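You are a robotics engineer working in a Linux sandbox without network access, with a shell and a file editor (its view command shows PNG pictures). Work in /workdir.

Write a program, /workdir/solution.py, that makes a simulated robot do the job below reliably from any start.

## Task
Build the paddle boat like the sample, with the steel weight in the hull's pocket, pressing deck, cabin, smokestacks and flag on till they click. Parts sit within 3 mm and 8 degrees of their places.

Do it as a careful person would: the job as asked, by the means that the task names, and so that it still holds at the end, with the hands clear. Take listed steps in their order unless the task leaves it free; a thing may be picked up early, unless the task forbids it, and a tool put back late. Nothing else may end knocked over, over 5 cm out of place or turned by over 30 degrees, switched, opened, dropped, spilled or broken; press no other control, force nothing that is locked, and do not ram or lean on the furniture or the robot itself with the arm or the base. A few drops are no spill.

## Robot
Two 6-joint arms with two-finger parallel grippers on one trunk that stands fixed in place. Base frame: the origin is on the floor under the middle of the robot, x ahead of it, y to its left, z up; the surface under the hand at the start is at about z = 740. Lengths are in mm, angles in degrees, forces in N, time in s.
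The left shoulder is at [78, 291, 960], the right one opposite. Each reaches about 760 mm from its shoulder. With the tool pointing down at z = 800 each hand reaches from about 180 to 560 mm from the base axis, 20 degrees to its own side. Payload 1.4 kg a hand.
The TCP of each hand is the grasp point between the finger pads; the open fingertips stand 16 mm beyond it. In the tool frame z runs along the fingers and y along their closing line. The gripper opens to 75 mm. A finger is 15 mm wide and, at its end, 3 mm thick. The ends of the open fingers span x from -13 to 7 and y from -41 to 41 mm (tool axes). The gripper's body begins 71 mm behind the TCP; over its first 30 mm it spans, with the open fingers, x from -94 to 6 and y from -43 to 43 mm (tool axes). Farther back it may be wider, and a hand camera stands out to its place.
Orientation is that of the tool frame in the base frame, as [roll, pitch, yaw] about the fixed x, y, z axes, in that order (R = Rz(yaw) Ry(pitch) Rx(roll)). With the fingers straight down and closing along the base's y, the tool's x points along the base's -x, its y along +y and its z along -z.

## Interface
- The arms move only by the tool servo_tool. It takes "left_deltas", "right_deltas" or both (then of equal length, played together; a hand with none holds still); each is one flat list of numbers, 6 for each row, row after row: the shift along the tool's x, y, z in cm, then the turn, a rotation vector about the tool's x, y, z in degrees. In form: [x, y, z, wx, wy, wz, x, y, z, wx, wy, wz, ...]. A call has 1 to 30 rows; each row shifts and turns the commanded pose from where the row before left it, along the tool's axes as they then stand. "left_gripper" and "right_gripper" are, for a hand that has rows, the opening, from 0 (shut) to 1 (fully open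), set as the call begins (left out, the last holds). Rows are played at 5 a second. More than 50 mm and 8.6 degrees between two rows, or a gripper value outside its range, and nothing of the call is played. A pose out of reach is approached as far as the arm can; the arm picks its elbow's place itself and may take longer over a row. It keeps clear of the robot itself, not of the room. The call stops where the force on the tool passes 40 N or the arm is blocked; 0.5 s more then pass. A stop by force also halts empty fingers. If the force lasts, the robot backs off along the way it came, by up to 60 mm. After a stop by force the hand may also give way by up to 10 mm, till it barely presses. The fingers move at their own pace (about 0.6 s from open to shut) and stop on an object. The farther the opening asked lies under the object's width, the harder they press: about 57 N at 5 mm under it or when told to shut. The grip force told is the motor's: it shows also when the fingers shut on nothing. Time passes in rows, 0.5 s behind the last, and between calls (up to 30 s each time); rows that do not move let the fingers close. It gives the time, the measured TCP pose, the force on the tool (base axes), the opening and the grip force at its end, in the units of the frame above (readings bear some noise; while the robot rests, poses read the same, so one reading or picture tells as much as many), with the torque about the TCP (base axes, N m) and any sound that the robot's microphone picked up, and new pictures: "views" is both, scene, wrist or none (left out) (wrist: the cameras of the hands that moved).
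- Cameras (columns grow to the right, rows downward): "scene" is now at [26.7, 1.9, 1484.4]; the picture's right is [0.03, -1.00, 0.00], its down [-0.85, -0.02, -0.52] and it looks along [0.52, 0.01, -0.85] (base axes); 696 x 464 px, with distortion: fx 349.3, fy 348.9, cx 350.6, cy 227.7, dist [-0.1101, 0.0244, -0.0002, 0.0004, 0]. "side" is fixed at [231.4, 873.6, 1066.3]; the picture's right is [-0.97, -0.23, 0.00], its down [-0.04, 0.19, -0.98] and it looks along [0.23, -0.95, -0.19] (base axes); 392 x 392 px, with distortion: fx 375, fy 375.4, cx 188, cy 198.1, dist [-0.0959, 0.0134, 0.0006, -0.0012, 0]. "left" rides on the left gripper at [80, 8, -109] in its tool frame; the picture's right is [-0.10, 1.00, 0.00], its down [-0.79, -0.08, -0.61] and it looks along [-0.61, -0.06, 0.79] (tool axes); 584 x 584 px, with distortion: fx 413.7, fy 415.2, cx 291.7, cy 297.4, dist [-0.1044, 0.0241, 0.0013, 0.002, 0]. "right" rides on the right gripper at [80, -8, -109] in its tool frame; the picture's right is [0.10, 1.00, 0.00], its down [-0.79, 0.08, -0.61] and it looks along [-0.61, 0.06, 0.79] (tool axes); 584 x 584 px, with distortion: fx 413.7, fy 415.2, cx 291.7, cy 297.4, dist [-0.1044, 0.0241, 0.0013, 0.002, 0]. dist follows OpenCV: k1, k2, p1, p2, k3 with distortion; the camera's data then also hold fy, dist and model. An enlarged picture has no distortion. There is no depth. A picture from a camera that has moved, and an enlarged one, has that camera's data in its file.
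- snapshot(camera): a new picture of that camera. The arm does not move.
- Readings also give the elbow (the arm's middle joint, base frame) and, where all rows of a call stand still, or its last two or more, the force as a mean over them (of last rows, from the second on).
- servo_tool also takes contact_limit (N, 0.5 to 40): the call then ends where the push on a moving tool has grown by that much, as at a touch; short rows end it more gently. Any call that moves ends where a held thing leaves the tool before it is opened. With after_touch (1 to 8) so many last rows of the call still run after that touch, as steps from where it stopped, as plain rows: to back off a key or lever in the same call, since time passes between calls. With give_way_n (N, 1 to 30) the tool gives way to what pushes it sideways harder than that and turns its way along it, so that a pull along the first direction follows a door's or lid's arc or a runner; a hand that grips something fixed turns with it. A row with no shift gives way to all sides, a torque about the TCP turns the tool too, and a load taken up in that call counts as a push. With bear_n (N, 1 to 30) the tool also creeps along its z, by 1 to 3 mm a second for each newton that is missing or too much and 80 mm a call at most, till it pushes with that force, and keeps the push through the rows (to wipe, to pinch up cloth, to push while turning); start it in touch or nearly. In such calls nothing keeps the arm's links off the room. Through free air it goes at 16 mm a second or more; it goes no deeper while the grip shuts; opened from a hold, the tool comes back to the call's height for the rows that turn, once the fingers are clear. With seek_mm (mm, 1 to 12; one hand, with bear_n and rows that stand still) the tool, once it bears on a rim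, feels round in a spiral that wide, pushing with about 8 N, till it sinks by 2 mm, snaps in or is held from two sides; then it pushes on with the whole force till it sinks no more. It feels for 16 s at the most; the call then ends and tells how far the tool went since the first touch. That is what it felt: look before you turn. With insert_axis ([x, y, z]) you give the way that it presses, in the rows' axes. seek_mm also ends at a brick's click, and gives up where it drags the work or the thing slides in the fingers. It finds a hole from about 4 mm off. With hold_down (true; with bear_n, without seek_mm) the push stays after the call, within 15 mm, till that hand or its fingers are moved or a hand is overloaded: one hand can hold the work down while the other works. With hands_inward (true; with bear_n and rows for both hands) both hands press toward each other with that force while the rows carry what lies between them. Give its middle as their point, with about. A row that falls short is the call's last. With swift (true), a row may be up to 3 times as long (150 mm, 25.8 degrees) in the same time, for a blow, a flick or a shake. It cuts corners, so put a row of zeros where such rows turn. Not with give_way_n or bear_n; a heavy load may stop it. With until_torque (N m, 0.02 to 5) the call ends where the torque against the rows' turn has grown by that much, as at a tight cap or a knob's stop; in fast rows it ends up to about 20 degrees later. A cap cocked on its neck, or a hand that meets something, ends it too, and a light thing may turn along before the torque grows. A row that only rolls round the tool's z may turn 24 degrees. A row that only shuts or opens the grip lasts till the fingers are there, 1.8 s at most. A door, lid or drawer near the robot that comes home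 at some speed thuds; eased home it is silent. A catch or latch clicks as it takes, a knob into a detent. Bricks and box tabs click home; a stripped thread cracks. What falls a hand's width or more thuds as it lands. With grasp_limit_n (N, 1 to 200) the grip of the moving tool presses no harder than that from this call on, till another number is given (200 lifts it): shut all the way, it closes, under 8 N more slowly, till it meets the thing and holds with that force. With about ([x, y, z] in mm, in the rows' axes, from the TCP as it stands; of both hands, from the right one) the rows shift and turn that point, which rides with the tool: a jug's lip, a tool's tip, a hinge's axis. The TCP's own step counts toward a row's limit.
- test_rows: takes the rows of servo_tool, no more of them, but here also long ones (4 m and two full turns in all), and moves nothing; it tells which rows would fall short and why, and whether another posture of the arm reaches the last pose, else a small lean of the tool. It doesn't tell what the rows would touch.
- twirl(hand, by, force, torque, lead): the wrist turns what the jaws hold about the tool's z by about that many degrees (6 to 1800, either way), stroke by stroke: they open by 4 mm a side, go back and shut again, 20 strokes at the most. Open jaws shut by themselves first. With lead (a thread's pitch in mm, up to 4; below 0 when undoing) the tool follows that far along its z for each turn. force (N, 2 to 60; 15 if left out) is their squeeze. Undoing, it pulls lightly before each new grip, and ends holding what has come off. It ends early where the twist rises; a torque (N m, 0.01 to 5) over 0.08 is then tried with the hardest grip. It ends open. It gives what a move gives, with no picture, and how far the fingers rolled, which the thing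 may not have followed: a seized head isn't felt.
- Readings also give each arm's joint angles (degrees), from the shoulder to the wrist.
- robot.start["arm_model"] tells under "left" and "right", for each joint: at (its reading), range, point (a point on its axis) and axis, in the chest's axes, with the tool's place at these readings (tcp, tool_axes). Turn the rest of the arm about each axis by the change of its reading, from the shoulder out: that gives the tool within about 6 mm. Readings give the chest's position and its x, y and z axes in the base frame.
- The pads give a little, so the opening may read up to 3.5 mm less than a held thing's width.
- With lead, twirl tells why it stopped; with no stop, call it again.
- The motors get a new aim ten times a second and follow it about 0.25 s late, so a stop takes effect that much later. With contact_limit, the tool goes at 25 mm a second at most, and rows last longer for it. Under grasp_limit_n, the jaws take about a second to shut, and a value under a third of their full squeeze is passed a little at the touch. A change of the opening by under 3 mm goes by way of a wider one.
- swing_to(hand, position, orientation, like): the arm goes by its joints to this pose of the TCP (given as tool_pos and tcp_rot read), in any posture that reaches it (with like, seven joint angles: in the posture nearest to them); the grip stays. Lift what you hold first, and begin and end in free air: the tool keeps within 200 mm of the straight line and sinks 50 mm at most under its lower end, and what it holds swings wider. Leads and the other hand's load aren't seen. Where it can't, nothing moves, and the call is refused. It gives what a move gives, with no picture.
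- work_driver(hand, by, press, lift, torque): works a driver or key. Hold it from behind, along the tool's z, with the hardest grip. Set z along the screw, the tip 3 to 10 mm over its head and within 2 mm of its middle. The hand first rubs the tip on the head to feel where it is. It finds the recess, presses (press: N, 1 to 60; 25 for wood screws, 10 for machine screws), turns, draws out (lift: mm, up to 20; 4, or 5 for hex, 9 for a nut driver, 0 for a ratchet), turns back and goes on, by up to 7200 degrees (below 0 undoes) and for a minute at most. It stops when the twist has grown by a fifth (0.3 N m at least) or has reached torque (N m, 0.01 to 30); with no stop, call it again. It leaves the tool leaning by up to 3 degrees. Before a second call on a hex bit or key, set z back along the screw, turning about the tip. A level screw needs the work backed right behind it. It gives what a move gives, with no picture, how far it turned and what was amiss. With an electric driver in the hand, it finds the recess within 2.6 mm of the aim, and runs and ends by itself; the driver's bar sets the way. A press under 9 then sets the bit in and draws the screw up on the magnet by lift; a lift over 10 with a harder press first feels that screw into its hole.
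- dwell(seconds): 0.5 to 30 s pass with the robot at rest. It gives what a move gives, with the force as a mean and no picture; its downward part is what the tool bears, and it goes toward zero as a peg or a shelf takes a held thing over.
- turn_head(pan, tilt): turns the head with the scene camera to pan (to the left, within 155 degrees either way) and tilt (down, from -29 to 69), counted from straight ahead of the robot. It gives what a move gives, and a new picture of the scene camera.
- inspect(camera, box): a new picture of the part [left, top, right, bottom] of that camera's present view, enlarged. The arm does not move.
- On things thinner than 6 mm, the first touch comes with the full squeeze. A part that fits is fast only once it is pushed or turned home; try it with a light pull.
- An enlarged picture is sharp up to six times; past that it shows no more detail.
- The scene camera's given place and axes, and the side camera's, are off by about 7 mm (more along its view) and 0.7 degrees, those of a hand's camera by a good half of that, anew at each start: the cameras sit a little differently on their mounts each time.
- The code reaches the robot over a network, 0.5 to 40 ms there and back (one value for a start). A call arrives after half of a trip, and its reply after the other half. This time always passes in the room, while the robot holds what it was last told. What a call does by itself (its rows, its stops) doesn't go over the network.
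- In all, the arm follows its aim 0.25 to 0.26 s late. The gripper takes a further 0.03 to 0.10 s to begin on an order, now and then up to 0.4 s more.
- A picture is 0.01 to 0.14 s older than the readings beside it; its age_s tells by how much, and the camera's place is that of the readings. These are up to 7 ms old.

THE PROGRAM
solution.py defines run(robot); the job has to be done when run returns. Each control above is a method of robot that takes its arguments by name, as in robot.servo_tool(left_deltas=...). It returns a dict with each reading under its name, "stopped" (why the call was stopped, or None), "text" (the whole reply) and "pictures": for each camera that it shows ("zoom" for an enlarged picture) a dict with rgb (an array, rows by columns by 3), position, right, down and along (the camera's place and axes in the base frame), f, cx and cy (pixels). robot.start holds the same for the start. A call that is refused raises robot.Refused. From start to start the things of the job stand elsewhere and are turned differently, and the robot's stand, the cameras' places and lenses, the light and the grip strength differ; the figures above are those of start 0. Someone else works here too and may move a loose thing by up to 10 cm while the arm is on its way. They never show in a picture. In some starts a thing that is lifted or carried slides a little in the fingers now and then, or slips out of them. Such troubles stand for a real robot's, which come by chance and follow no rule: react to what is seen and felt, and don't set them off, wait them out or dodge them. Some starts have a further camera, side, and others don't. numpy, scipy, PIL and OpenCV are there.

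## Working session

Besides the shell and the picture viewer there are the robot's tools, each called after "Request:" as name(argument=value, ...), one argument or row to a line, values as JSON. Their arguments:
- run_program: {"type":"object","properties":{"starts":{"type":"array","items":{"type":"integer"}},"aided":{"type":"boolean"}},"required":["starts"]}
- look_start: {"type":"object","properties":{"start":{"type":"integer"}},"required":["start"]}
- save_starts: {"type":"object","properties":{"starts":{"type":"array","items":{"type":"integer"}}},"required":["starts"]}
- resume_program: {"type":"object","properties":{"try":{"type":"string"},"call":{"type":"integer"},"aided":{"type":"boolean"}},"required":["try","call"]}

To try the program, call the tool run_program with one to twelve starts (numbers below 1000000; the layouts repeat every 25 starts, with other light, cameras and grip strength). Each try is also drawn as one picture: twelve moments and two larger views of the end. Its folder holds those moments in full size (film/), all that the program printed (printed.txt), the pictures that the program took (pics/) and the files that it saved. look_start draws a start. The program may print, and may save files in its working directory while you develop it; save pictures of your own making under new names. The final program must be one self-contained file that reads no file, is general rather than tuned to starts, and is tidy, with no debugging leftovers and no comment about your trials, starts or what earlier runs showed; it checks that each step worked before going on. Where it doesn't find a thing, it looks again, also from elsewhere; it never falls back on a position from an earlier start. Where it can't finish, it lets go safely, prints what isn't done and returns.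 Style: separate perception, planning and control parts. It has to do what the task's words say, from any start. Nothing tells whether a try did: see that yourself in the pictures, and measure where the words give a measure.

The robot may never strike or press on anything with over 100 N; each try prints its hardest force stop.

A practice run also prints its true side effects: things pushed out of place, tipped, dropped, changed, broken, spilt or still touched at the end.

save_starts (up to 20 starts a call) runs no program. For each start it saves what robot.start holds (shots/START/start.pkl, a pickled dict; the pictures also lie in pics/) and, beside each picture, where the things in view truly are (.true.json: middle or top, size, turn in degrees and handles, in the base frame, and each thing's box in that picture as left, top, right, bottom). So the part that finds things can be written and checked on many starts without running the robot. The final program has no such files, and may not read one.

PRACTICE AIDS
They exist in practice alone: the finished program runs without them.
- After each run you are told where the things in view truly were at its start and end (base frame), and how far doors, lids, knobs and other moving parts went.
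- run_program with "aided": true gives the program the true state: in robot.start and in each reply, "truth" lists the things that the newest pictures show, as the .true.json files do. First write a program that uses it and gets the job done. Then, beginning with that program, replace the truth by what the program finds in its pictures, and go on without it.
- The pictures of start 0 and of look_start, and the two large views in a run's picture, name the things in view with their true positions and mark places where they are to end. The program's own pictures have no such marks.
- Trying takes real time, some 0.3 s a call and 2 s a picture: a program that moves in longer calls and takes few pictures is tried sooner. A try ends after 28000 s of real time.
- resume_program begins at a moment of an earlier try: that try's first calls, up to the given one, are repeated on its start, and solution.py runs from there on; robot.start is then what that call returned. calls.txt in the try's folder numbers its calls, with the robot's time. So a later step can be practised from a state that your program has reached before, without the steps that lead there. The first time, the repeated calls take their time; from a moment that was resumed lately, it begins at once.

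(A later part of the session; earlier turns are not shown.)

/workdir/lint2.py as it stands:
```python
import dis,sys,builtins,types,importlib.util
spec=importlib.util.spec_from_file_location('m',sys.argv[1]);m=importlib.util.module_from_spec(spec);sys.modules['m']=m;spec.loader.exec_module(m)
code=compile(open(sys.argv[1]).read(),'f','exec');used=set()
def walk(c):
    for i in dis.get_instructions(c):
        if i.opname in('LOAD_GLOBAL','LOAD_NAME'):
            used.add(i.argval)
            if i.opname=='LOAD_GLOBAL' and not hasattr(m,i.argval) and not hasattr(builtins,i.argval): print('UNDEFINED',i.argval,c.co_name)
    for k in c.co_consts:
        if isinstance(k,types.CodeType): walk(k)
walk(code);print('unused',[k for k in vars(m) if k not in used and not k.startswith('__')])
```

```bash
cd /workdir; cp /tmp/final_v4.py solution.py; grep -v "nudge\|camera\|placed\|checkpoint" runs/065_start369/log.txt | cut -c1-170 | head -70
```

```text
136     0 route 1 32.00
142   237 head 0.84
142   237   found cabin 0.91 [-153.3  -84.4   15.8] lean 1 up 1.0
142   237   found smokestack 0.92 [ 257.  -149.4   -2.7] lean 0 up 0.0
142   237   found smokestack 0.91 [-89.4 114.6  13.4] lean 0 up 1.0
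142   237   found life ring 0.88 [359.7 -36.1   5. ] lean 0 up 1.0
142   237   found flag 0.84 [129.8  90.5  23.5] lean 0 up 1.0
142   237   found deck 0.64 [-191.2   15.3   11.9] lean 0 up 1.0
142   237 PLAN deck left 3.34 final True w 44 68.00 68.00 [-191.2   15.3   11.9] tilt [35.1 35. ]
142   237 route 1 32.00
144   245 sight deck 0.30 [ 5.   8.7  0.5 -0.1 -0.   8.4] [30.  78.  51.6]
145   245 >> taken
145   245 search None deck 0.41 [-173.8   10.    12.4]
146   245 sight deck 0.43 [ 0.5 -1.  -0.1 -1.6 -0.9  0.1] [42.9 77.5 63.2]
146   245 SETBACK Setback('the deck is not where it was') 
146   245 route 1 32.00
152   254 head 0.84
152   254   found cabin 0.91 [-153.3  -84.5   15.8] lean 1 up 1.0
152   254   found smokestack 0.92 [ 257.  -149.4   -2.7] lean 0 up 0.0
152   254   found smokestack 0.91 [-89.4 114.6  13.4] lean 0 up 1.0
152   254   found life ring 0.87 [359.7 -36.1   5. ] lean 0 up 1.0
152   254   found flag 0.83 [129.8  90.5  23.5] lean 0 up 1.0
152   254   found deck 0.63 [-191.6   16.    11.9] lean 0 up 1.0
152   254 PLAN deck left 3.74 final True w 44 68.00 68.00 [-191.6   16.    11.9] tilt [35.1 35. ]
152   254 route 1 32.00
154   268 sight deck 0.28 [ 6.2  8.6  0.7  0.3 -0.2  8.8] [27.9 85.9 49.7]
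155   268 >> taken
155   268 search None deck 0.42 [-173.4    9.6   12.5]
156   268 sight deck 0.41 [ 1.8 -0.3  0.5  0.  -0.2 -0.3] [41.2 88.  56.1]
156   268 SETBACK Setback('the deck is not where it was') 
156   268 route 1 32.00
162   278 head 0.85
162   278   found cabin 0.91 [-153.3  -84.5   15.8] lean 1 up 1.0
162   278   found smokestack 0.92 [ 257.1 -149.4   -2.7] lean 0 up 0.0
162   278   found smokestack 0.91 [-89.4 114.5  13.4] lean 0 up 1.0
162   278   found life ring 0.87 [359.8 -36.1   5. ] lean 0 up 1.0
162   278   found flag 0.84 [129.8  90.5  23.5] lean 0 up 1.0
162   278   found deck 0.63 [-191.2   15.4   11.9] lean 0 up 1.0
162   278 PLAN deck left 4.14 final True w 44 68.00 68.00 [-191.2   15.4   11.9] tilt [35.1 35. ]
162   278 route 1 32.00
164   290 sight deck 0.29 [ 4.5  9.2  0.4  0.  -0.3  7. ] [29.1 78.9 52.9]
165   290 >> taken
165   290 SETBACK Setback('the deck is not where it was') 
165   290 route 1 32.00
171   298 head 0.84
171   298   found cabin 0.91 [-153.3  -84.4   15.8] lean 1 up 1.0
171   298   found smokestack 0.92 [ 257.  -149.4   -2.7] lean 0 up 0.0
171   298   found smokestack 0.91 [-89.4 114.6  13.4] lean 0 up 1.0
171   298   found life ring 0.88 [359.7 -36.1   5. ] lean 0 up 1.0
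171   298   found flag 0.84 [129.8  90.5  23.5] lean 0 up 1.0
171   298   found deck 0.62 [-191.6   16.    11.9] lean 0 up 1.0
171   298 PLAN deck left 4.54 final True w 44 68.00 68.00 [-191.6   16.    11.9] tilt [35.1 35. ]
171   298 route 1 32.00
173   310 sight deck 0.31 [ 5.8  8.6  0.6 -0.  -0.1  9. ] [31.  79.8 32.8]
174   310 >> taken
174   310 search 5.00 deck 0.81 [-187.1    1.2   24.5]
175   310 sight deck 0.86 [ 0.3  0.1  0.2 -0.1  0.   0.1] [86.1 76.6 40.4]
175   310 SETBACK Setback('the deck is not where it was') 
175   310 route 1 32.00
181   324 head 0.84
181   324   found deck 0.86 [-186.9    1.1   24.8] lean 10 up 1.0
181   324   found cabin 0.93 [-153.3  -84.4   15.8] lean 1 up 1.0
181   324   found smokestack 0.92 [ 257.1 -149.4   -2.7] lean 0 up 0.0
181   324   found smokestack 0.91 [-89.4 114.6  13.4] lean 0 up 1.0
181   324   found life ring 0.87 [359.8 -36.1   5. ] lean 0 up 1.0
181   324   found flag 0.85 [129.8  90.5  23.5] lean 0 up 1.0
181   324 PLAN deck left 6.07 final True w 44 68.00 68.00 [-186.9    1.1   24.8] tilt [42.3 40. ]
181   324 route 1 32.00
183   335 sight deck 0.83 [-0.4  0.1 -0.1  0.8 -0.1 -0.4] [85.1 76.3 51.6]
185   337 sight deck 0.77 [ 0.4  0.1 -0.1  0.7  0.1  0.1] [78.7 67.5 48. ]
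```

```bash
cd /workdir; ls; ls dev; wc -l dev/*.py final.py solution.py; cmp final.py solution.py; cat build.py
```

```text
all_truth.txt
bench.py
build.py
cal.pkl
dev
dev_solution.py
ed.py
exp_pop.py
exp_pull.py
exp_re.py
final.py
fing.pkl
lg.sh
lint.py
lint2.py
mont.py
ov.py
pics
runs
shots
solution.py
st1.py
st2.py
st3.py
st4.py
st5.py
st6.py
start0
t1.py
t10.py
t11.py
t12.py
t13.py
t14.py
t15.py
t16.py
t17.py
t18.py
t19.py
t2.py
t20.py
t21.py
t22.py
t23.py
t24.py
t25.py
t26.py
t27.py
t28.py
t29.py
t3.py
t30.py
t31.py
t32.py
t33.py
t34.py
t35.py
t36.py
t37.py
t38.py
t39.py
t4.py
t40.py
t41.py
t42.py
t43.py
t44.py
t45.py
t46.py
t47.py
t48.py
t49.py
t5.py
t50.py
t51.py
t52.py
t53.py
t54.py
t55.py
t56.py
t57.py
t58.py
t59.py
t6.py
t60.py
t7.py
t8.py
t9.py
tv.py
v
__pycache__
arm.py
devlog.py
explore.py
eyes.py
fit.py
geom.py
head.txt
kin.py
kin0.py
models.py
plan.py
pm.py
scene.py
see.py
shapes.py
task.py
tools0.py
truth.py
   261 dev/arm.py
    61 dev/devlog.py
    52 dev/explore.py
   292 dev/eyes.py
   254 dev/fit.py
    80 dev/geom.py
   169 dev/kin.py
    21 dev/kin0.py
   269 dev/models.py
   502 dev/plan.py
    85 dev/pm.py
   187 dev/scene.py
   264 dev/see.py
   175 dev/shapes.py
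   466 dev/task.py
    59 dev/tools0.py
    18 dev/truth.py
  2886 final.py
  2855 solution.py
  8956 total
final.py solution.py differ: byte 46011, line 962
import re
ORDER=[("Geometry",["geom"]),("The arms' kinematics",["kin"]),("Models of the things",["shapes","models"]),("Perception",["fit","scene","see","eyes"]),("Planning",["plan"]),("Control",["arm"]),("The job",["task"])]
HEAD=open('dev/head.txt').read()
out=[HEAD.rstrip()]
for title,mods in ORDER:
    first=True
    for m in mods:
        L=[];dedent=False
        for l in open(f'dev/{m}.py').read().split('\n'):
            if re.match(r'(import |from \S+ import )',l): continue
            if l.endswith('# dev'):
                dedent=l.split('#')[0].rstrip().endswith(':');continue
            if dedent: l=l[4:];dedent=False
            L.append(l)
        t='\n'.join(L).strip('\n')
        out.append((f'# ---- {title} '.ljust(120,'-')+'\n\n' if first else '')+t);first=False
open('final.py','w').write('\n\n\n'.join(out)+'\n')
```

```bash
cd /workdir; cat dev/eyes.py
```

```text
from see import *
from arm import *

SEARCH_ORDER = (CABIN, AXLE, STACK, RING, FLAG, DECK, WEIGHT)
HEAD_TILT = 57.0
FAINT, CLOSE_SURE, HELD_SURE = 0.4, 0.48, 0.36     # scores of a fit: worth a closer look, and good enough
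HIDDEN = 0.6                                # the hidden share of a part from which on it can't be fitted
AXLE_NEARER = 0.7                           # how much nearer than it is the axle looks to the head
HELD = (3.0, 0.7, 3.0, 2.0, 8.0, 2.0)       # how a part may lie between the pads, in the tool's axes
UNMOVED = (0.3, 0.3, 0.3, 0.5, 1.0, 0.5)    # how it may lie if it has not slid since the last look
SEATED = (1.0, 2.0, 0.4, 1.0, 2.0, 1.5)     # how it may lie in a loose fit
SET_DOWN = (2.0, 2.0, 1.2, 4.0, 4.0, 6.0)   # how a part may lie just after it was let go


def table_points(step):
    x, y = np.meshgrid(np.arange(TABLE[0], TABLE[1] - 20, step), np.arange(TABLE[2], TABLE[3] + 1, step))
    return np.c_[x.ravel(), y.ravel(), np.zeros(x.size)]


def corners_of(kind, pose, margin=0.0):
    low, high = kind.shape.low - margin, kind.shape.high + margin
    return apply(pose, [(x, y, z) for x in (low[0], high[0]) for y in (low[1], high[1]) for z in (low[2], high[2])])


def best_fit(finder, part, spread, carrier=()):
    """Fits a part and the camera, starting from where the part was and, if need be, from around there."""
    kind, camera = part.kind, finder.picture.chain[0]
    starts = [(part.pose, np.zeros(6))]
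    if carrier:
        starts += [(part.pose, (0, 0, 0, 0, angle, 0)) for angle in (-15, 15)]
    elif not part.plain:
        view = unit(camera.M[:3, 3] - part.middle)
        starts += [(pose, np.zeros(6)) for pose in propped(kind, part.pose) if (pose @ inverse(part.pose))[:3, 2] @ view > 0.25]
    starts += [(part.pose, aside) for aside in 6.0 * np.vstack([np.eye(3, 6), -np.eye(3, 6)])]
    first, tries = camera.M, []
    for guess, aside in starts:
        camera.M = first
        tries.append((finder.fit(kind, guess, spread, carrier, aside), camera.M, camera.covariance, finder.matches))
        if tries[-1][0].score > (0.62 if part.plain and not carrier else kind.plain):
            break
    seen, camera.M, camera.covariance, finder.matches = max(tries, key=lambda fit: fit[0].score)
    return seen


def outline_support(matches):
    """The share of all the matched outlines that the picture bears out; little outline counts as little support."""
    lengths = np.array([match.lengths[match.outline].sum() for match in matches])
    return lengths @ [match.support() for match in matches] / (lengths.sum() + 60.0)


class Eyes:
    """Takes the pictures, and from them keeps the scene and the arms' models true. It moves no arm."""

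    def __init__(self, rig):
        self.rig, self.scene = rig, None
        self.lenses = rig.robot.start["pictures"]
        self.white = {}
        self.unseen = table_points(20.0)

    def head_view(self, pan):
        return self.rig.call("turn_head", pan=float(pan), tilt=HEAD_TILT)["pictures"]["scene"]

    def find_hull(self):
        """The robot's base in the hull's frame, roughly."""
        for pan in (0, -40, 40):
            data = self.head_view(pan)
            for hull in Finder(Picture(data, white=whiteness(data["rgb"])), [], BOARD_HEIGHT).find(EMPTY_HULL):
                return inverse(hull.pose)
        raise Setback("the hull is not in sight")

    def head_picture(self, base, boat):
        """A sharp picture of the whole bench, placed by the boats, with the base that follows from it."""
        x, y, _ = inverse(base)[:3, 3]
        lens = self.head_view(np.degrees(np.arctan2(y, x)))
        points = np.vstack([table_points(20.0) + [0, 0, z] for z in (TABLE_TOP, 40.0)])
        pixels = lens_pixels(lens, apply(inverse(base @ reported_pose(lens)), points))
        size = np.array(lens["rgb"].shape[1::-1])
        tile, low, high = size // 4, np.maximum(pixels.min(0), 0), np.minimum(pixels.max(0), size)
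        counts = np.ceil((high - low - 10) / (tile - 10)).astype(int)
        tiles = []
        for left in np.linspace(low[0], high[0] - tile[0], counts[0]):
            for top in np.linspace(low[1], high[1] - tile[1], counts[1]):
                corner = np.maximum([left, top], 0).astype(int)
                if ((pixels > corner) & (pixels < corner + tile)).all(1).sum() > 5:
                    tiles.append(self.rig.call("inspect", camera="scene", box=np.r_[corner, corner + tile].tolist())["pictures"]["zoom"])
        picture, base, support = place_head(mosaic(tiles), base, boat)
        log("head", support)  # dev
        if support < 0.4:
            raise Setback("the boat does not look as it should")
        return picture, base

    def survey(self, kept=()):
        """Finds the loose parts with the head camera, but for those that are kept as they are. The arms must be parked."""
        if self.scene is None:
            picture, base = self.head_picture(self.find_hull(), HULL)
            self.scene = Scene(base)
        else:
            picture, _ = self.head_picture(self.scene.base, self.scene.boat)
        scene = self.scene
        earlier, scene.loose = scene.loose, list(kept)
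        arms = scene.arms_body({hand: arm.q for hand, arm in self.rig.arms.items()})
        finder = Finder(picture, scene.bodies() + [arms])
        for kind in SEARCH_ORDER:
            scene.loose += finder.find(kind, scene.lacking(kind))
        for kind, seat in scene.open_steps()[:1]:
            if scene.lacking(kind):
                seen = finder.fit(kind, seat, SET_DOWN)
                log("at seat", kind.name, seen.score, seen.pose[:3, 3] - seat[:3, 3])  # dev
                scene.loose += [seen] if seen.score > kind.sure else []
        points = table_points(20.0)
        pixels = picture.project(points)
        self.unseen = points[~picture.inside(pixels) | (cast(picture, scene.bodies()[:3] + [arms], pixels)[2] >= 0)]
        for part in earlier:
            if scene.lacking(part.kind) and all(np.linalg.norm(part.middle - other.middle) > 17 for other in scene.loose):
                scene.loose.append(part)
        log_survey(picture, scene)  # dev

    def review(self):
        """Looks at the boat with the head. A part that a later step has shifted in its loose fit counts as loose again."""
        scene = self.scene
        picture, _ = self.head_picture(scene.base, scene.boat)
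        for kind, seat in BUILD_ORDER:
            if kind in (AXLE, RING):
                part = next(part for part in scene.built if part.kind is kind)
                scene.set_built(other for other in scene.built if other is not part)
                finder = Finder(picture, scene.bodies())
                seen = finder.fit(kind, part.pose, SEATED)
                if kind is AXLE:
                    seen.pose = shift(*AXLE_NEARER * unit(scene.base[:3, 3] * [-1, -1, 0])) @ seen.pose
                log("REVIEW", kind.name, seen.score, seen.pose[:3, 3] - seat[:3, 3])  # dev
                log_picture("review", picture, finder.matches, False)  # dev
                if seen.score > HELD_SURE and np.hypot(*seat_error(kind, seen.pose, seat)[:2]) < 2.1:
                    scene.set_built(scene.built + [part])
                else:
                    scene.loose.append(seen)

    def hand_bodies(self, arm, camera, matched=False):
        tool = [camera, inverse(arm.model.mount)]
        return ([Body(shape, tool + [shift(y=side * arm.opening / 2)], matched) for side, shape in FINGERS.items()]
                + [Body(CARRIAGE, tool, False)])

    def hand_picture(self, arm, focus=None):
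        """A picture from a hand's camera, enlarged on some points or whole, and that camera's pose to be fitted."""
        expected, covariance, _ = arm.model.expect(arm.angles)
        camera = Pose(expected, covariance)
        camera.M = arm.bias @ expected
        lens = self.lenses[arm.hand]
        if focus is None:
            data = self.rig.call("snapshot", camera=arm.hand)["pictures"][arm.hand]
        else:
            size = lens["rgb"].shape[0]
            pixels = np.clip(lens_pixels(lens, apply(inverse(camera.M), focus)), 0, size)
            half = np.clip(np.ptp(pixels, axis=0).max() / 2, size / 7, size / 2)
            middle = np.clip((pixels.min(0) + pixels.max(0)) / 2, half, size - half)
            corner = (middle - half).astype(int)
            data = self.rig.call("inspect", camera=arm.hand, box=np.r_[corner, corner + int(2 * half)].tolist())["pictures"]["zoom"]
        white = self.white.setdefault(arm.hand, whiteness(data["rgb"]))
        dump_view(data, arm, self, camera)  # dev
        return Picture(data, [camera], white), camera

    def accept(self, arm, camera):
        """Takes a fitted camera as the truth of where the hand is."""
        log("  camera", untwist(inverse(camera.prior) @ camera.M))  # dev
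        arm.model.learn(arm.angles, camera.M, camera.covariance)
        arm.bias = camera.M @ inverse(arm.model.expect(arm.angles)[0])

    def fit_mount(self, arm, picture):
        """Finds how the camera sits on the hand, from the open fingers in its picture."""
        mount = Pose(arm.model.rated_mount, [2.5, 2.5, 4.0, 0.3, 0.3, 0.3])
        chain, picture.chain = picture.chain, [mount]
        matches = align([picture], [Body(shape, [shift(y=side * arm.opening / 2)]) for side, shape in FINGERS.items()]
                        + [Body(CARRIAGE, [UPRIGHT], False)], (25.0, 15.0, 8.0, 5.0))
        log("mount", untwist(inverse(mount.prior) @ mount.M), np.array([100 * m.support(2.5) for m in matches]))  # dev
        log_picture("mount", picture, matches)  # dev
        arm.model.rated_mount, picture.chain = mount.M, chain

    def sight_boats(self, arm, first=False):
        """Learns where the hand is from the boats in its picture; tells whether they were seen well."""
        picture, camera = self.hand_picture(arm)
        if first:
            self.fit_mount(arm, picture)
            camera = Pose(*arm.model.expect(arm.angles)[:2])
            picture.chain = [camera]
        bodies, hand = self.scene.bodies(matched=True), self.hand_bodies(arm, camera)
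        recentre(picture, camera, bodies[:2], hand)
        matches = align([picture], bodies + hand, (20.0, 12.0, 7.0, 4.0, 3.0))
        support = outline_support(matches)
        log("boats", support)  # dev
        log_picture("boats", picture, matches)  # dev
        if support > 0.55:
            self.accept(arm, camera)
        return support > 0.55

    def place_camera(self, arm, picture, screens):
        """Fits a hand's camera to the boats, with some bodies in the way; returns the boats as bodies.

        Where they do not show as expected, the arm's model is doubted and they are sought farther off."""
        camera, boats = picture.chain[0], self.scene.bodies(matched=True)[:2]
        start, reaches = camera.M, scale_at(picture, arm.tool[:3, 3]) * np.array([7.0, 4.0, 2.0, 1.0])
        matches = align([picture], boats + screens, reaches[2:], 250)
        best = (outline_support(matches), camera.M, camera.information, arm.model)
        doubted = arm.model.doubted()
        for by_colour in (False, True):
            if matches and best[0] < 0.65:
                camera.M, camera.information = start, np.linalg.inv(doubted.expect(arm.angles)[1])
                if by_colour:
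                    recentre(picture, camera, boats, screens)
                support = outline_support(align([picture], boats + screens, reaches, 250))
                if support > max(best[0] + 0.12, 0.45):
                    best = (support, camera.M, camera.information, doubted)
        log("  placed", best[0], best[3] is doubted, untwist(inverse(start) @ best[1]))  # dev
        support, camera.M, camera.information, arm.model = best
        return self.scene.bodies(matched=support > 0.25)[:2]

    def finder(self, arm, focus, part):
        """A finder for one part, loose or held, in an enlarged picture from a hand's camera."""
        picture, camera = self.hand_picture(arm, focus)
        others = self.scene.bodies(part)[2:] + self.hand_bodies(arm, camera)
        own = Body(part.kind.shape, [camera, inverse(arm.model.mount), part.pose], False) if part is arm.held else part.body()
        return Finder(picture, self.place_camera(arm, picture, others + [own]) + others)

    def sight(self, arm, part, spread=None):
        """Fits a part that is not in the hand, starting from where it was; tells whether it is there.

        One that is mostly hidden is taken to be there."""
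        finder = self.finder(arm, corners_of(part.kind, part.pose, 14.0 if spread is None else 25.0), part)
        if self.scene.hidden(part, arm.eye) > HIDDEN:
            return self.take(arm, finder, part, Part(part.kind, part.pose, 1.0), CLOSE_SURE)
        return self.take(arm, finder, part, best_fit(finder, part, spread), CLOSE_SURE)

    def sight_held(self, arm, seat):
        """Fits the part in the hand, together with the boat under it; tells whether it is there."""
        part, kind = arm.held, arm.held.kind
        placed = Part(kind, arm.tool @ part.pose)
        finder = self.finder(arm, np.vstack([corners_of(kind, placed.pose, 8.0), corners_of(kind, seat, 24.0)]), part)
        camera = finder.picture.chain[0]
        carrier = [camera, inverse(arm.model.mount)]
        guess = Part(kind, shift(*-part.felt) @ part.pose, 1.0)
        if self.scene.hidden(placed, arm.eye) > HIDDEN / 2:
            seen = guess
        elif not part.score:
            seen = best_fit(finder, guess, HELD, carrier)
        else:
            seen = finder.fit(kind, guess.pose, UNMOVED, carrier)
            if seen.score < part.score - 0.15 or np.any(np.array(gap(seen.pose, guess.pose)) > (0.4, 1.2)):
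                slid = best_fit(finder, guess, HELD, carrier)
                seen = slid if slid.score > seen.score + 0.05 else seen
        return self.take(arm, finder, part, Part(kind, shift(*part.felt) @ seen.pose, seen.score), HELD_SURE)

    def spot_taken(self, arm, rest):
        """Whether something coloured shows on the board where the held part is to be laid."""
        corners = corners_of(arm.held.kind, rest, 10.0)
        picture, camera = self.hand_picture(arm, corners)
        x, y = np.meshgrid(*[np.arange(column.min(), column.max(), 2.0) for column in corners.T[:2]])
        points = np.stack([x, y, 0 * x], -1)
        pixels = picture.project(points)
        known = self.scene.bodies() + self.hand_bodies(arm, camera) + [Body(arm.held.kind.shape, [arm.tool @ arm.held.pose])]
        bare = (cast(picture, known, pixels.reshape(-1, 2))[2] < 0).reshape(x.shape) & picture.inside(pixels) & within(BOARD, points)
        coloured = np.max([likeness(picture.sample(pixels), colour) for colour in (RED, ORANGE, YELLOW, GREEN)], axis=0) > 0.5
        log("spot", bare.sum(), (bare & coloured).sum())  # dev
        log_picture("spot", picture, [])  # dev
        return cv2.erode(np.uint8(bare & coloured), np.ones((5, 5), np.uint8), borderValue=0).any()

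    def take(self, arm, finder, part, seen, least):
        """Takes a sighting as the truth about a part and the hand, if it is good enough."""
        log("sight", part.kind.name, seen.score, untwist(inverse(part.pose) @ seen.pose), np.array([100 * m.support() for m in finder.matches]))  # dev
        log_picture(part.kind.name, finder.picture, finder.matches)  # dev
        if seen.score > least:
            part.pose, part.score = unspun(part.kind, seen.pose, part.pose), seen.score
            part.plain |= seen.score > part.kind.plain
            self.accept(arm, finder.picture.chain[0])
        return seen.score > least

    def search(self, arm, kind, lost=None):
        """Looks for a part of a kind in the whole of a hand's picture; enters it in the scene if a closer look agrees."""
        picture, camera = self.hand_picture(arm)
        if lost in self.scene.loose:
            self.scene.loose.remove(lost)
        self.place_camera(arm, picture, self.scene.bodies()[2:] + self.hand_bodies(arm, camera))
        picture.chain = [camera.M]
        bodies = self.scene.bodies() + self.hand_bodies(arm, camera.M)
        log_picture("search", picture, [])  # dev
        on_boat = self.scene.levels() * bool(picture.inside(picture.project(HULL.centre)))
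        for level in dict.fromkeys((None, *on_boat, LOW_LEVEL)):
            spread = level and LEANING
            for part in Finder(picture, bodies, level).find(kind, 2, FAINT, spread):
                log("search", level, kind.name, part.score, part.middle)  # dev
                usual = level is None or part.aboard
                if usual or level == LOW_LEVEL and within(TABLE, part.middle):
                    finder = self.finder(arm, corners_of(kind, part.pose, 14.0), part)
                    if self.take(arm, finder, part, best_fit(finder, part, spread), kind.sure if usual else kind.plain):
                        return self.scene.loose.append(part)
```

```bash
cd /workdir; python build.py; python lint2.py final.py; cp final.py solution.py; cp final.py /tmp/final_v5.py; python -c "import solution; print('ok')"
```

```text
unused ['run']
ok
```

Request:
run_program(
  starts=[386,387,388,389,390,391,392,393,394,395,396,397],
)

```text
start 386: the program ran to its end; ended at 488 s after 311 calls; force stops 0; side effects: none; picture: runs/066_start386/film.png
truly, at the start (base frame, mm): steel weight middle [371.0, 95.0, 752.0], turned 46.0 degrees; paddle wheel axle middle [623.0, 25.0, 765.0], turned -103.0 degrees; orange life ring middle [463.0, -109.0, 757.0], turned -9.0 degrees; white deck middle [595.0, 149.0, 764.0], turned 78.0 degrees; yellow cabin middle [457.0, 166.0, 768.0], turned -130.0 degrees; red smokestack middle [422.0, 0.0, 765.0], turned 53.0 degrees; red smokestack middle [507.0, -302.0, 765.0], turned -121.0 degrees; green flag middle [514.0, -387.0, 775.0], turned -17.0 degrees; blue hull middle [525.0, -44.0, 766.0], turned -90.0 degrees; boat work board middle [518.0, -50.0, 750.0], turned -90.0 degrees;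 red pennant middle [420.0, 395.0, 782.0], turned -90.0 degrees; sample boat middle [595.0, -293.0, 793.0], turned -90.0 degrees; yellow hopper middle [490.0, 398.0, 773.0], turned -90.0 degrees; red pennant middle [420.0, 458.0, 782.0], turned -90.0 degrees
truly, at the end (base frame, mm): steel weight middle [524.0, -24.0, 761.0], turned 90.0 degrees; paddle wheel axle middle [526.0, -23.0, 772.0], turned -90.0 degrees; orange life ring middle [525.0, 18.0, 788.0], turned 3.0 degrees; white deck middle [524.0, -43.0, 788.0], turned -90.0 degrees; yellow cabin middle [524.0, -36.0, 799.0], turned -90.0 degrees; red smokestack middle [524.0, -21.0, 821.0], turned 41.0 degrees; red smokestack middle [524.0, -51.0, 821.0], turned -57.0 degrees; green flag middle [524.0, -95.0, 807.0], turned -89.0 degrees; red pennant middle [420.0, 395.0, 782.0], turned -90.0 degrees; red pennant middle [420.0, 458.0, 782.0], turned -90.0 degrees
Setback: the steel weight lies otherwise than planned.
The boat is built.

start 387: the program ran to its end; ended at 416 s after 287 calls; force stops 0; side effects: none; picture: runs/066_start387/film.png
truly, at the start (base frame, mm): steel weight middle [424.0, 325.0, 752.0], turned -166.0 degrees; paddle wheel axle middle [595.0, 370.0, 770.0], turned -118.0 degrees; orange life ring middle [426.0, -24.0, 751.0], turned 138.0 degrees; white deck middle [702.0, 294.0, 762.0], turned -85.0 degrees; yellow cabin middle [459.0, 60.0, 768.0], turned 102.0 degrees; red smokestack middle [516.0, 106.0, 765.0], turned 71.0 degrees; red smokestack middle [513.0, -300.0, 765.0], turned -16.0 degrees; green flag middle [558.0, -283.0, 775.0], turned 174.0 degrees; boat work board middle [568.0, 50.0, 750.0], turned -90.0 degrees; blue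 hull middle [575.0, 56.0, 766.0], turned -90.0 degrees; sample boat middle [645.0, -193.0, 793.0], turned -90.0 degrees
truly, at the end (base frame, mm): steel weight middle [575.0, 76.0, 761.0], turned 90.0 degrees; paddle wheel axle middle [573.0, 74.0, 772.0], turned -90.0 degrees; orange life ring middle [575.0, 114.0, 788.0], turned -113.0 degrees; white deck middle [574.0, 56.0, 788.0], turned -90.0 degrees; yellow cabin middle [574.0, 63.0, 799.0], turned 90.0 degrees; red smokestack middle [575.0, 78.0, 821.0], turned 57.0 degrees; red smokestack middle [574.0, 48.0, 821.0], turned 31.0 degrees; green flag middle [574.0, 4.0, 807.0], turned -89.0 degrees
Setback: the life ring lies otherwise than planned.
The boat is built.

start 388: the program ran to its end; ended at 412 s after 275 calls; force stops 0; side effects: none; picture: runs/066_start388/film.png
truly, at the start (base frame, mm): steel weight middle [515.0, -70.0, 745.0], turned 43.0 degrees; paddle wheel axle middle [699.0, -81.0, 770.0], turned 31.0 degrees; orange life ring middle [190.0, -546.0, 757.0], turned 0.0 degrees; white deck middle [669.0, -303.0, 764.0], turned 19.0 degrees; yellow cabin middle [446.0, -196.0, 768.0], turned -3.0 degrees; red smokestack middle [176.0, -460.0, 765.0], turned -74.0 degrees; red smokestack middle [361.0, -303.0, 765.0], turned -111.0 degrees; green flag middle [241.0, -388.0, 775.0], turned 89.0 degrees; blue hull middle [482.0, -331.0, 766.0], turned -135.0 degrees; boat work board middle [472.0, -330.0, 750.0], turned -135.0 degrees; sample boat middle [355.0, -557.0, 793.0], turned -135.0 degrees
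truly, at the end (base frame, mm): steel weight middle [496.0, -316.0, 761.0], turned 45.0 degrees; paddle wheel axle middle [496.0, -317.0, 772.0], turned -136.0 degrees; orange life ring middle [523.0, -289.0, 788.0], turned 146.0 degrees; white deck middle [482.0, -331.0, 788.0], turned -135.0 degrees; yellow cabin middle [487.0, -326.0, 799.0], turned 45.0 degrees; red smokestack middle [477.0, -336.0, 821.0], turned 32.0 degrees; red smokestack middle [498.0, -315.0, 821.0], turned -114.0 degrees; green flag middle [445.0, -367.0, 807.0], turned -134.0 degrees
The boat is built.

start 389: the program ran to its end; ended at 430 s after 316 calls; force stops 0; side effects: none; picture: runs/066_start389/film.png
truly, at the start (base frame, mm): steel weight middle [416.0, 166.0, 757.0], turned 32.0 degrees; paddle wheel axle middle [643.0, 93.0, 765.0], turned 88.0 degrees; orange life ring middle [438.0, 16.0, 757.0], turned -117.0 degrees; white deck middle [599.0, 235.0, 764.0], turned -31.0 degrees; yellow cabin middle [392.0, 280.0, 768.0], turned 85.0 degrees; red smokestack middle [420.0, 87.0, 765.0], turned -84.0 degrees; red smokestack middle [459.0, -51.0, 765.0], turned -33.0 degrees; green flag middle [441.0, -295.0, 775.0], turned -152.0 degrees; blue hull middle [525.0, 56.0, 766.0], turned -90.0 degrees; boat work board middle [518.0, 50.0, 750.0], turned -90.0 degrees; sample boat middle [595.0, -193.0, 793.0], turned -90.0 degrees; red pennant middle [420.0, 495.0, 782.0], turned -90.0 degrees; yellow hopper middle [490.0, 498.0, 773.0], turned -90.0 degrees
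truly, at the end (base frame, mm): steel weight middle [525.0, 75.0, 761.0], turned -91.0 degrees; paddle wheel axle middle [527.0, 75.0, 772.0], turned -90.0 degrees; orange life ring middle [526.0, 115.0, 788.0], turned -132.0 degrees; white deck middle [525.0, 56.0, 788.0], turned -90.0 degrees; yellow cabin middle [525.0, 63.0, 799.0], turned 90.0 degrees; red smokestack middle [525.0, 78.0, 821.0], turned -84.0 degrees; red smokestack middle [525.0, 48.0, 821.0], turned -48.0 degrees; green flag middle [525.0, 4.0, 807.0], turned -88.0 degrees
The boat is built.

start 390: the program ran to its end; ended at 555 s after 384 calls; force stops 0; side effects: none; picture: runs/066_start390/film.png
truly, at the start (base frame, mm): steel weight middle [655.0, -16.0, 757.0], turned -38.0 degrees; paddle wheel axle middle [487.0, -193.0, 770.0], turned -11.0 degrees; orange life ring middle [218.0, -553.0, 757.0], turned 1.0 degrees; white deck middle [702.0, -275.0, 764.0], turned 52.0 degrees; yellow cabin middle [735.0, -105.0, 768.0], turned -13.0 degrees; red smokestack middle [243.0, -412.0, 765.0], turned 89.0 degrees; red smokestack middle [395.0, -247.0, 765.0], turned 28.0 degrees; green flag middle [341.0, -304.0, 775.0], turned 28.0 degrees; blue hull middle [482.0, -331.0, 766.0], turned -135.0 degrees; boat work board middle [472.0, -331.0, 750.0], turned -135.0 degrees; sample boat middle [355.0, -557.0, 793.0], turned -135.0 degrees
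truly, at the end (base frame, mm): steel weight middle [495.0, -316.0, 761.0], turned -135.0 degrees; paddle wheel axle middle [495.0, -317.0, 772.0], turned -135.0 degrees; orange life ring middle [524.0, -288.0, 788.0], turned 114.0 degrees; white deck middle [482.0, -330.0, 788.0], turned -135.0 degrees; yellow cabin middle [487.0, -325.0, 799.0], turned 45.0 degrees; red smokestack middle [476.0, -336.0, 821.0], turned 160.0 degrees; red smokestack middle [497.0, -315.0, 821.0], turned 17.0 degrees; green flag middle [445.0, -367.0, 807.0], turned -135.0 degrees
Setback: the steel weight does not go in.
The boat is built.

start 391: the program ran to its end; ended at 428 s after 267 calls; force stops 0; side effects: none; picture: runs/066_start391/film.png
truly, at the start (base frame, mm): steel weight middle [421.0, 13.0, 749.0], turned -105.0 degrees; paddle wheel axle middle [478.0, 60.0, 770.0], turned 179.0 degrees; orange life ring middle [504.0, -60.0, 757.0], turned 13.0 degrees; white deck middle [659.0, 97.0, 764.0], turned -83.0 degrees; yellow cabin middle [472.0, 309.0, 768.0], turned 173.0 degrees; red smokestack middle [462.0, -337.0, 765.0], turned 108.0 degrees; red smokestack middle [464.0, -250.0, 765.0], turned 77.0 degrees; green flag middle [540.0, -205.0, 775.0], turned -164.0 degrees; red pennant middle [470.0, 395.0, 782.0], turned -90.0 degrees; blue hull middle [575.0, -44.0, 766.0], turned -90.0 degrees; boat work board middle [568.0, -50.0, 750.0], turned -90.0 degrees; yellow hopper middle [540.0, 398.0, 773.0], turned -90.0 degrees; door middle [-150.0, -572.0, 999.0], turned to 0.0 degrees (shut 0.0, open 100.0); red pennant middle [470.0, 458.0, 782.0], turned -90.0 degrees
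truly, at the end (base frame, mm): steel weight middle [574.0, -25.0, 761.0], turned -90.0 degrees; paddle wheel axle middle [576.0, -25.0, 772.0], turned 90.0 degrees; orange life ring middle [575.0, 16.0, 788.0], turned -18.0 degrees; white deck middle [575.0, -44.0, 788.0], turned -90.0 degrees; yellow cabin middle [575.0, -37.0, 799.0], turned 90.0 degrees; red smokestack middle [575.0, -52.0, 821.0], turned -180.0 degrees; red smokestack middle [575.0, -22.0, 821.0], turned 95.0 degrees; green flag middle [575.0, -96.0, 807.0], turned -89.0 degrees
truly, parts that move: door turns from 0 (shut) to 100 (open) degrees: 0 at the start, 0 to 0 on the way, 0 at the end
The boat is built.

start 392: the program ran to its end; ended at 535 s after 328 calls; force stops 0; side effects: none; picture: runs/066_start392/film.png
truly, at the start (base frame, mm): steel weight middle [497.0, 50.0, 757.0], turned 36.0 degrees; paddle wheel axle middle [552.0, 264.0, 770.0], turned 65.0 degrees; orange life ring middle [541.0, -199.0, 757.0], turned 75.0 degrees; white deck middle [695.0, 236.0, 764.0], turned -93.0 degrees; yellow cabin middle [478.0, 163.0, 765.0], turned 64.0 degrees; red smokestack middle [526.0, -317.0, 765.0], turned 63.0 degrees; red smokestack middle [617.0, -120.0, 765.0], turned -125.0 degrees; green flag middle [587.0, -312.0, 775.0], turned 30.0 degrees; boat work board middle [618.0, 0.0, 750.0], turned -90.0 degrees; blue hull middle [625.0, 6.0, 766.0], turned -90.0 degrees; sample boat middle [695.0, -243.0, 793.0], turned -90.0 degrees; red pennant middle [520.0, 445.0, 782.0], turned -90.0 degrees
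truly, at the end (base frame, mm): steel weight middle [624.0, 27.0, 761.0], turned 90.0 degrees; paddle wheel axle middle [626.0, 26.0, 772.0], turned 90.0 degrees; orange life ring middle [624.0, 66.0, 788.0], turned 94.0 degrees; white deck middle [625.0, 7.0, 788.0], turned -90.0 degrees; yellow cabin middle [625.0, 14.0, 799.0], turned 90.0 degrees; red smokestack middle [625.0, -1.0, 821.0], turned 112.0 degrees; red smokestack middle [625.0, 29.0, 821.0], turned -109.0 degrees; green flag middle [625.0, -45.0, 807.0], turned -91.0 degrees
The boat is built.

start 393: the program ran to its end; ended at 507 s after 374 calls; force stops 0; side effects: none; picture: runs/066_start393/film.png
truly, at the start (base frame, mm): steel weight middle [319.0, 66.0, 749.0], turned 78.0 degrees; paddle wheel axle middle [351.0, 341.0, 765.0], turned -90.0 degrees; orange life ring middle [540.0, -4.0, 757.0], turned 158.0 degrees; white deck middle [610.0, 152.0, 760.0], turned -91.0 degrees; yellow cabin middle [552.0, 327.0, 768.0], turned 168.0 degrees; red smokestack middle [380.0, -17.0, 765.0], turned 50.0 degrees; red smokestack middle [414.0, -331.0, 765.0], turned -73.0 degrees; green flag middle [332.0, -300.0, 763.0], turned 35.0 degrees; blue hull middle [475.0, 6.0, 766.0], turned -90.0 degrees; boat work board middle [468.0, 0.0, 750.0], turned -90.0 degrees; sample boat middle [545.0, -243.0, 793.0], turned -90.0 degrees; red pennant middle [370.0, 445.0, 782.0], turned -90.0 degrees; yellow hopper middle [440.0, 448.0, 773.0], turned -90.0 degrees; red pennant middle [370.0, 508.0, 782.0], turned -90.0 degrees
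truly, at the end (base frame, mm): steel weight middle [475.0, 25.0, 761.0], turned 90.0 degrees; paddle wheel axle middle [475.0, 25.0, 772.0], turned -90.0 degrees; orange life ring middle [474.0, 65.0, 788.0], turned 143.0 degrees; white deck middle [475.0, 6.0, 788.0], turned -90.0 degrees; yellow cabin middle [475.0, 13.0, 799.0], turned 89.0 degrees; red smokestack middle [475.0, 28.0, 821.0], turned 64.0 degrees; red smokestack middle [475.0, -2.0, 821.0], turned -10.0 degrees; green flag middle [475.0, -46.0, 807.0], turned -90.0 degrees; red pennant middle [370.0, 445.0, 782.0], turned -90.0 degrees; yellow hopper middle [440.0, 448.0, 773.0], turned -90.0 degrees
The boat is built.

start 394: the program ran to its end; ended at 534 s after 359 calls; force stops 0; side effects: none; picture: runs/066_start394/film.png
truly, at the start (base frame, mm): steel weight middle [448.0, -39.0, 757.0], turned -125.0 degrees; paddle wheel axle middle [473.0, 351.0, 770.0], turned -19.0 degrees; orange life ring middle [540.0, -305.0, 757.0], turned -99.0 degrees; white deck middle [617.0, 341.0, 764.0], turned 123.0 degrees; yellow cabin middle [469.0, 122.0, 768.0], turned 175.0 degrees; red smokestack middle [689.0, 146.0, 765.0], turned 142.0 degrees; red smokestack middle [426.0, -202.0, 749.0], turned -92.0 degrees; green flag middle [666.0, -74.0, 775.0], turned -153.0 degrees; red pennant middle [470.0, 495.0, 782.0], turned -90.0 degrees; red pennant middle [470.0, 558.0, 782.0], turned -90.0 degrees; yellow hopper middle [540.0, 498.0, 773.0], turned -90.0 degrees; purple pail middle [472.0, 632.0, 766.0], turned -90.0 degrees; green sieve middle [532.0, 593.0, 760.0], turned -90.0 degrees; sample boat middle [645.0, -193.0, 793.0], turned -90.0 degrees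; white catch pan middle [480.0, 705.0, 760.0], turned -2.0 degrees; sample mill middle [643.0, 539.0, 878.0], turned -90.0 degrees
truly, at the end (base frame, mm): steel weight middle [574.0, 75.0, 761.0], turned -90.0 degrees; paddle wheel axle middle [575.0, 75.0, 772.0], turned -90.0 degrees; orange life ring middle [574.0, 116.0, 788.0], turned -37.0 degrees; white deck middle [574.0, 56.0, 788.0], turned -90.0 degrees; yellow cabin middle [574.0, 63.0, 799.0], turned -90.0 degrees; red smokestack middle [574.0, 78.0, 821.0], turned 143.0 degrees; red smokestack middle [574.0, 48.0, 821.0], turned -163.0 degrees; green flag middle [575.0, 4.0, 807.0], turned -89.0 degrees
Setback: stopped in row 9 (left hand): the held thing left the tool; the commanded pose is now the measured one.
The boat is built.

start 395: the program ran to its end; ended at 393 s after 279 calls; force stops 0; side effects: none; picture: runs/066_start395/film.png
truly, at the start (base frame, mm): steel weight middle [319.0, 158.0, 745.0], turned 114.0 degrees; paddle wheel axle middle [467.0, 244.0, 770.0], turned -27.0 degrees; orange life ring middle [558.0, -71.0, 757.0], turned 96.0 degrees; white deck middle [557.0, 166.0, 764.0], turned -95.0 degrees; yellow cabin middle [463.0, 82.0, 768.0], turned 0.0 degrees; red smokestack middle [356.0, -153.0, 765.0], turned 11.0 degrees; red smokestack middle [378.0, -368.0, 765.0], turned 3.0 degrees; green flag middle [317.0, -257.0, 763.0], turned 173.0 degrees; blue hull middle [475.0, -44.0, 766.0], turned -90.0 degrees; boat work board middle [468.0, -50.0, 750.0], turned -90.0 degrees; sample boat middle [545.0, -293.0, 793.0], turned -90.0 degrees; red pennant middle [370.0, 395.0, 782.0], turned -90.0 degrees; yellow hopper middle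 [440.0, 398.0, 773.0], turned -90.0 degrees; red pennant middle [370.0, 458.0, 782.0], turned -90.0 degrees; sample mill middle [543.0, 439.0, 878.0], turned -90.0 degrees
truly, at the end (base frame, mm): steel weight middle [475.0, -25.0, 761.0], turned 90.0 degrees; paddle wheel axle middle [476.0, -26.0, 772.0], turned -90.0 degrees; orange life ring middle [474.0, 15.0, 788.0], turned 81.0 degrees; white deck middle [475.0, -44.0, 788.0], turned -89.0 degrees; yellow cabin middle [475.0, -37.0, 799.0], turned -90.0 degrees; red smokestack middle [475.0, -22.0, 821.0], turned 11.0 degrees; red smokestack middle [475.0, -52.0, 821.0], turned 78.0 degrees; green flag middle [476.0, -96.0, 807.0], turned -90.0 degrees; red pennant middle [370.0, 395.0, 782.0], turned -90.0 degrees; yellow hopper middle [440.0, 398.0, 773.0], turned -90.0 degrees; sample mill middle [543.0, 439.0, 878.0], turned -90.0 degrees; red pennant middle [370.0, 458.0, 782.0], turned -90.0 degrees
The boat is built.

start 396: the program ran to its end; ended at 437 s after 281 calls; force stops 0; side effects: none; picture: runs/066_start396/film.png
truly, at the start (base frame, mm): steel weight middle [637.0, 73.0, 757.0], turned 40.0 degrees; paddle wheel axle middle [475.0, 41.0, 770.0], turned 170.0 degrees; orange life ring middle [569.0, -277.0, 757.0], turned -19.0 degrees; white deck middle [622.0, 159.0, 764.0], turned -160.0 degrees; yellow cabin middle [455.0, 236.0, 768.0], turned 46.0 degrees; red smokestack middle [488.0, -39.0, 765.0], turned -113.0 degrees; red smokestack middle [476.0, -164.0, 765.0], turned 123.0 degrees; green flag middle [481.0, -339.0, 775.0], turned 52.0 degrees; blue hull middle [575.0, -44.0, 766.0], turned -90.0 degrees; boat work board middle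 [568.0, -50.0, 750.0], turned -90.0 degrees; red pennant middle [470.0, 395.0, 782.0], turned -90.0 degrees; yellow hopper middle [540.0, 398.0, 773.0], turned -90.0 degrees; sample boat middle [645.0, -293.0, 793.0], turned -90.0 degrees; red pennant middle [470.0, 458.0, 782.0], turned -90.0 degrees
truly, at the end (base frame, mm): steel weight middle [574.0, -25.0, 761.0], turned 90.0 degrees; paddle wheel axle middle [575.0, -23.0, 772.0], turned 90.0 degrees; orange life ring middle [575.0, 15.0, 788.0], turned 22.0 degrees; white deck middle [574.0, -43.0, 788.0], turned -90.0 degrees; yellow cabin middle [574.0, -36.0, 799.0], turned 90.0 degrees; red smokestack middle [574.0, -21.0, 821.0], turned -117.0 degrees; red smokestack middle [574.0, -51.0, 821.0], turned 172.0 degrees; green flag middle [574.0, -95.0, 807.0], turned -90.0 degrees
Setback: the life ring is not where it was.
The boat is built.

start 397: the program ran to its end; ended at 477 s after 303 calls; force stops 0; side effects: none; picture: runs/066_start397/film.png
truly, at the start (base frame, mm): steel weight middle [510.0, 233.0, 757.0], turned -130.0 degrees; paddle wheel axle middle [542.0, 396.0, 770.0], turned -105.0 degrees; orange life ring middle [525.0, -171.0, 757.0], turned 2.0 degrees; white deck middle [731.0, 332.0, 764.0], turned -53.0 degrees; yellow cabin middle [735.0, 152.0, 768.0], turned 145.0 degrees; red smokestack middle [464.0, -160.0, 753.0], turned 155.0 degrees; red smokestack middle [553.0, -315.0, 765.0], turned 65.0 degrees; green flag middle [470.0, -63.0, 763.0], turned 171.0 degrees; red pennant middle [520.0, 495.0, 782.0], turned -90.0 degrees; red pennant middle [520.0, 558.0, 782.0], turned -90.0 degrees; purple pail middle [522.0, 632.0,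 766.0], turned -90.0 degrees; yellow hopper middle [590.0, 498.0, 773.0], turned -90.0 degrees; green sieve middle [582.0, 593.0, 760.0], turned -90.0 degrees; white catch pan middle [530.0, 705.0, 760.0], turned -2.0 degrees; boat work board middle [618.0, 50.0, 750.0], turned -90.0 degrees; blue hull middle [625.0, 56.0, 766.0], turned -90.0 degrees
truly, at the end (base frame, mm): steel weight middle [624.0, 75.0, 761.0], turned -89.0 degrees; paddle wheel axle middle [625.0, 76.0, 772.0], turned -89.0 degrees; orange life ring middle [625.0, 115.0, 788.0], turned 5.0 degrees; white deck middle [625.0, 56.0, 788.0], turned -90.0 degrees; yellow cabin middle [625.0, 63.0, 799.0], turned 90.0 degrees; red smokestack middle [625.0, 78.0, 821.0], turned -174.0 degrees; red smokestack middle [625.0, 48.0, 821.0], turned 114.0 degrees; green flag middle [625.0, 5.0, 807.0], turned -89.0 degrees
Setback: the cabin is not where it was.
The boat is built.
```

```bash
cd /workdir; ls runs/066_start386 runs/066_start386/film; ls runs/066_start386/pics | tail -5; cat runs/066_start386/printed.txt
```

```text
runs/066_start386:
calls.txt
film
film.png
pics
printed.txt
solution.py

runs/066_start386/film:
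00_0s.png
01_19s.png
02_48s.png
03_87s.png
04_115s.png
05_151s.png
06_189s.png
07_227s.png
08_291s.png
09_344s.png
10_425s.png
11_488s.png
344_zoom.png
345_zoom.json
345_zoom.png
346_zoom.json
346_zoom.png
Setback: the steel weight lies otherwise than planned.
The boat is built.
```

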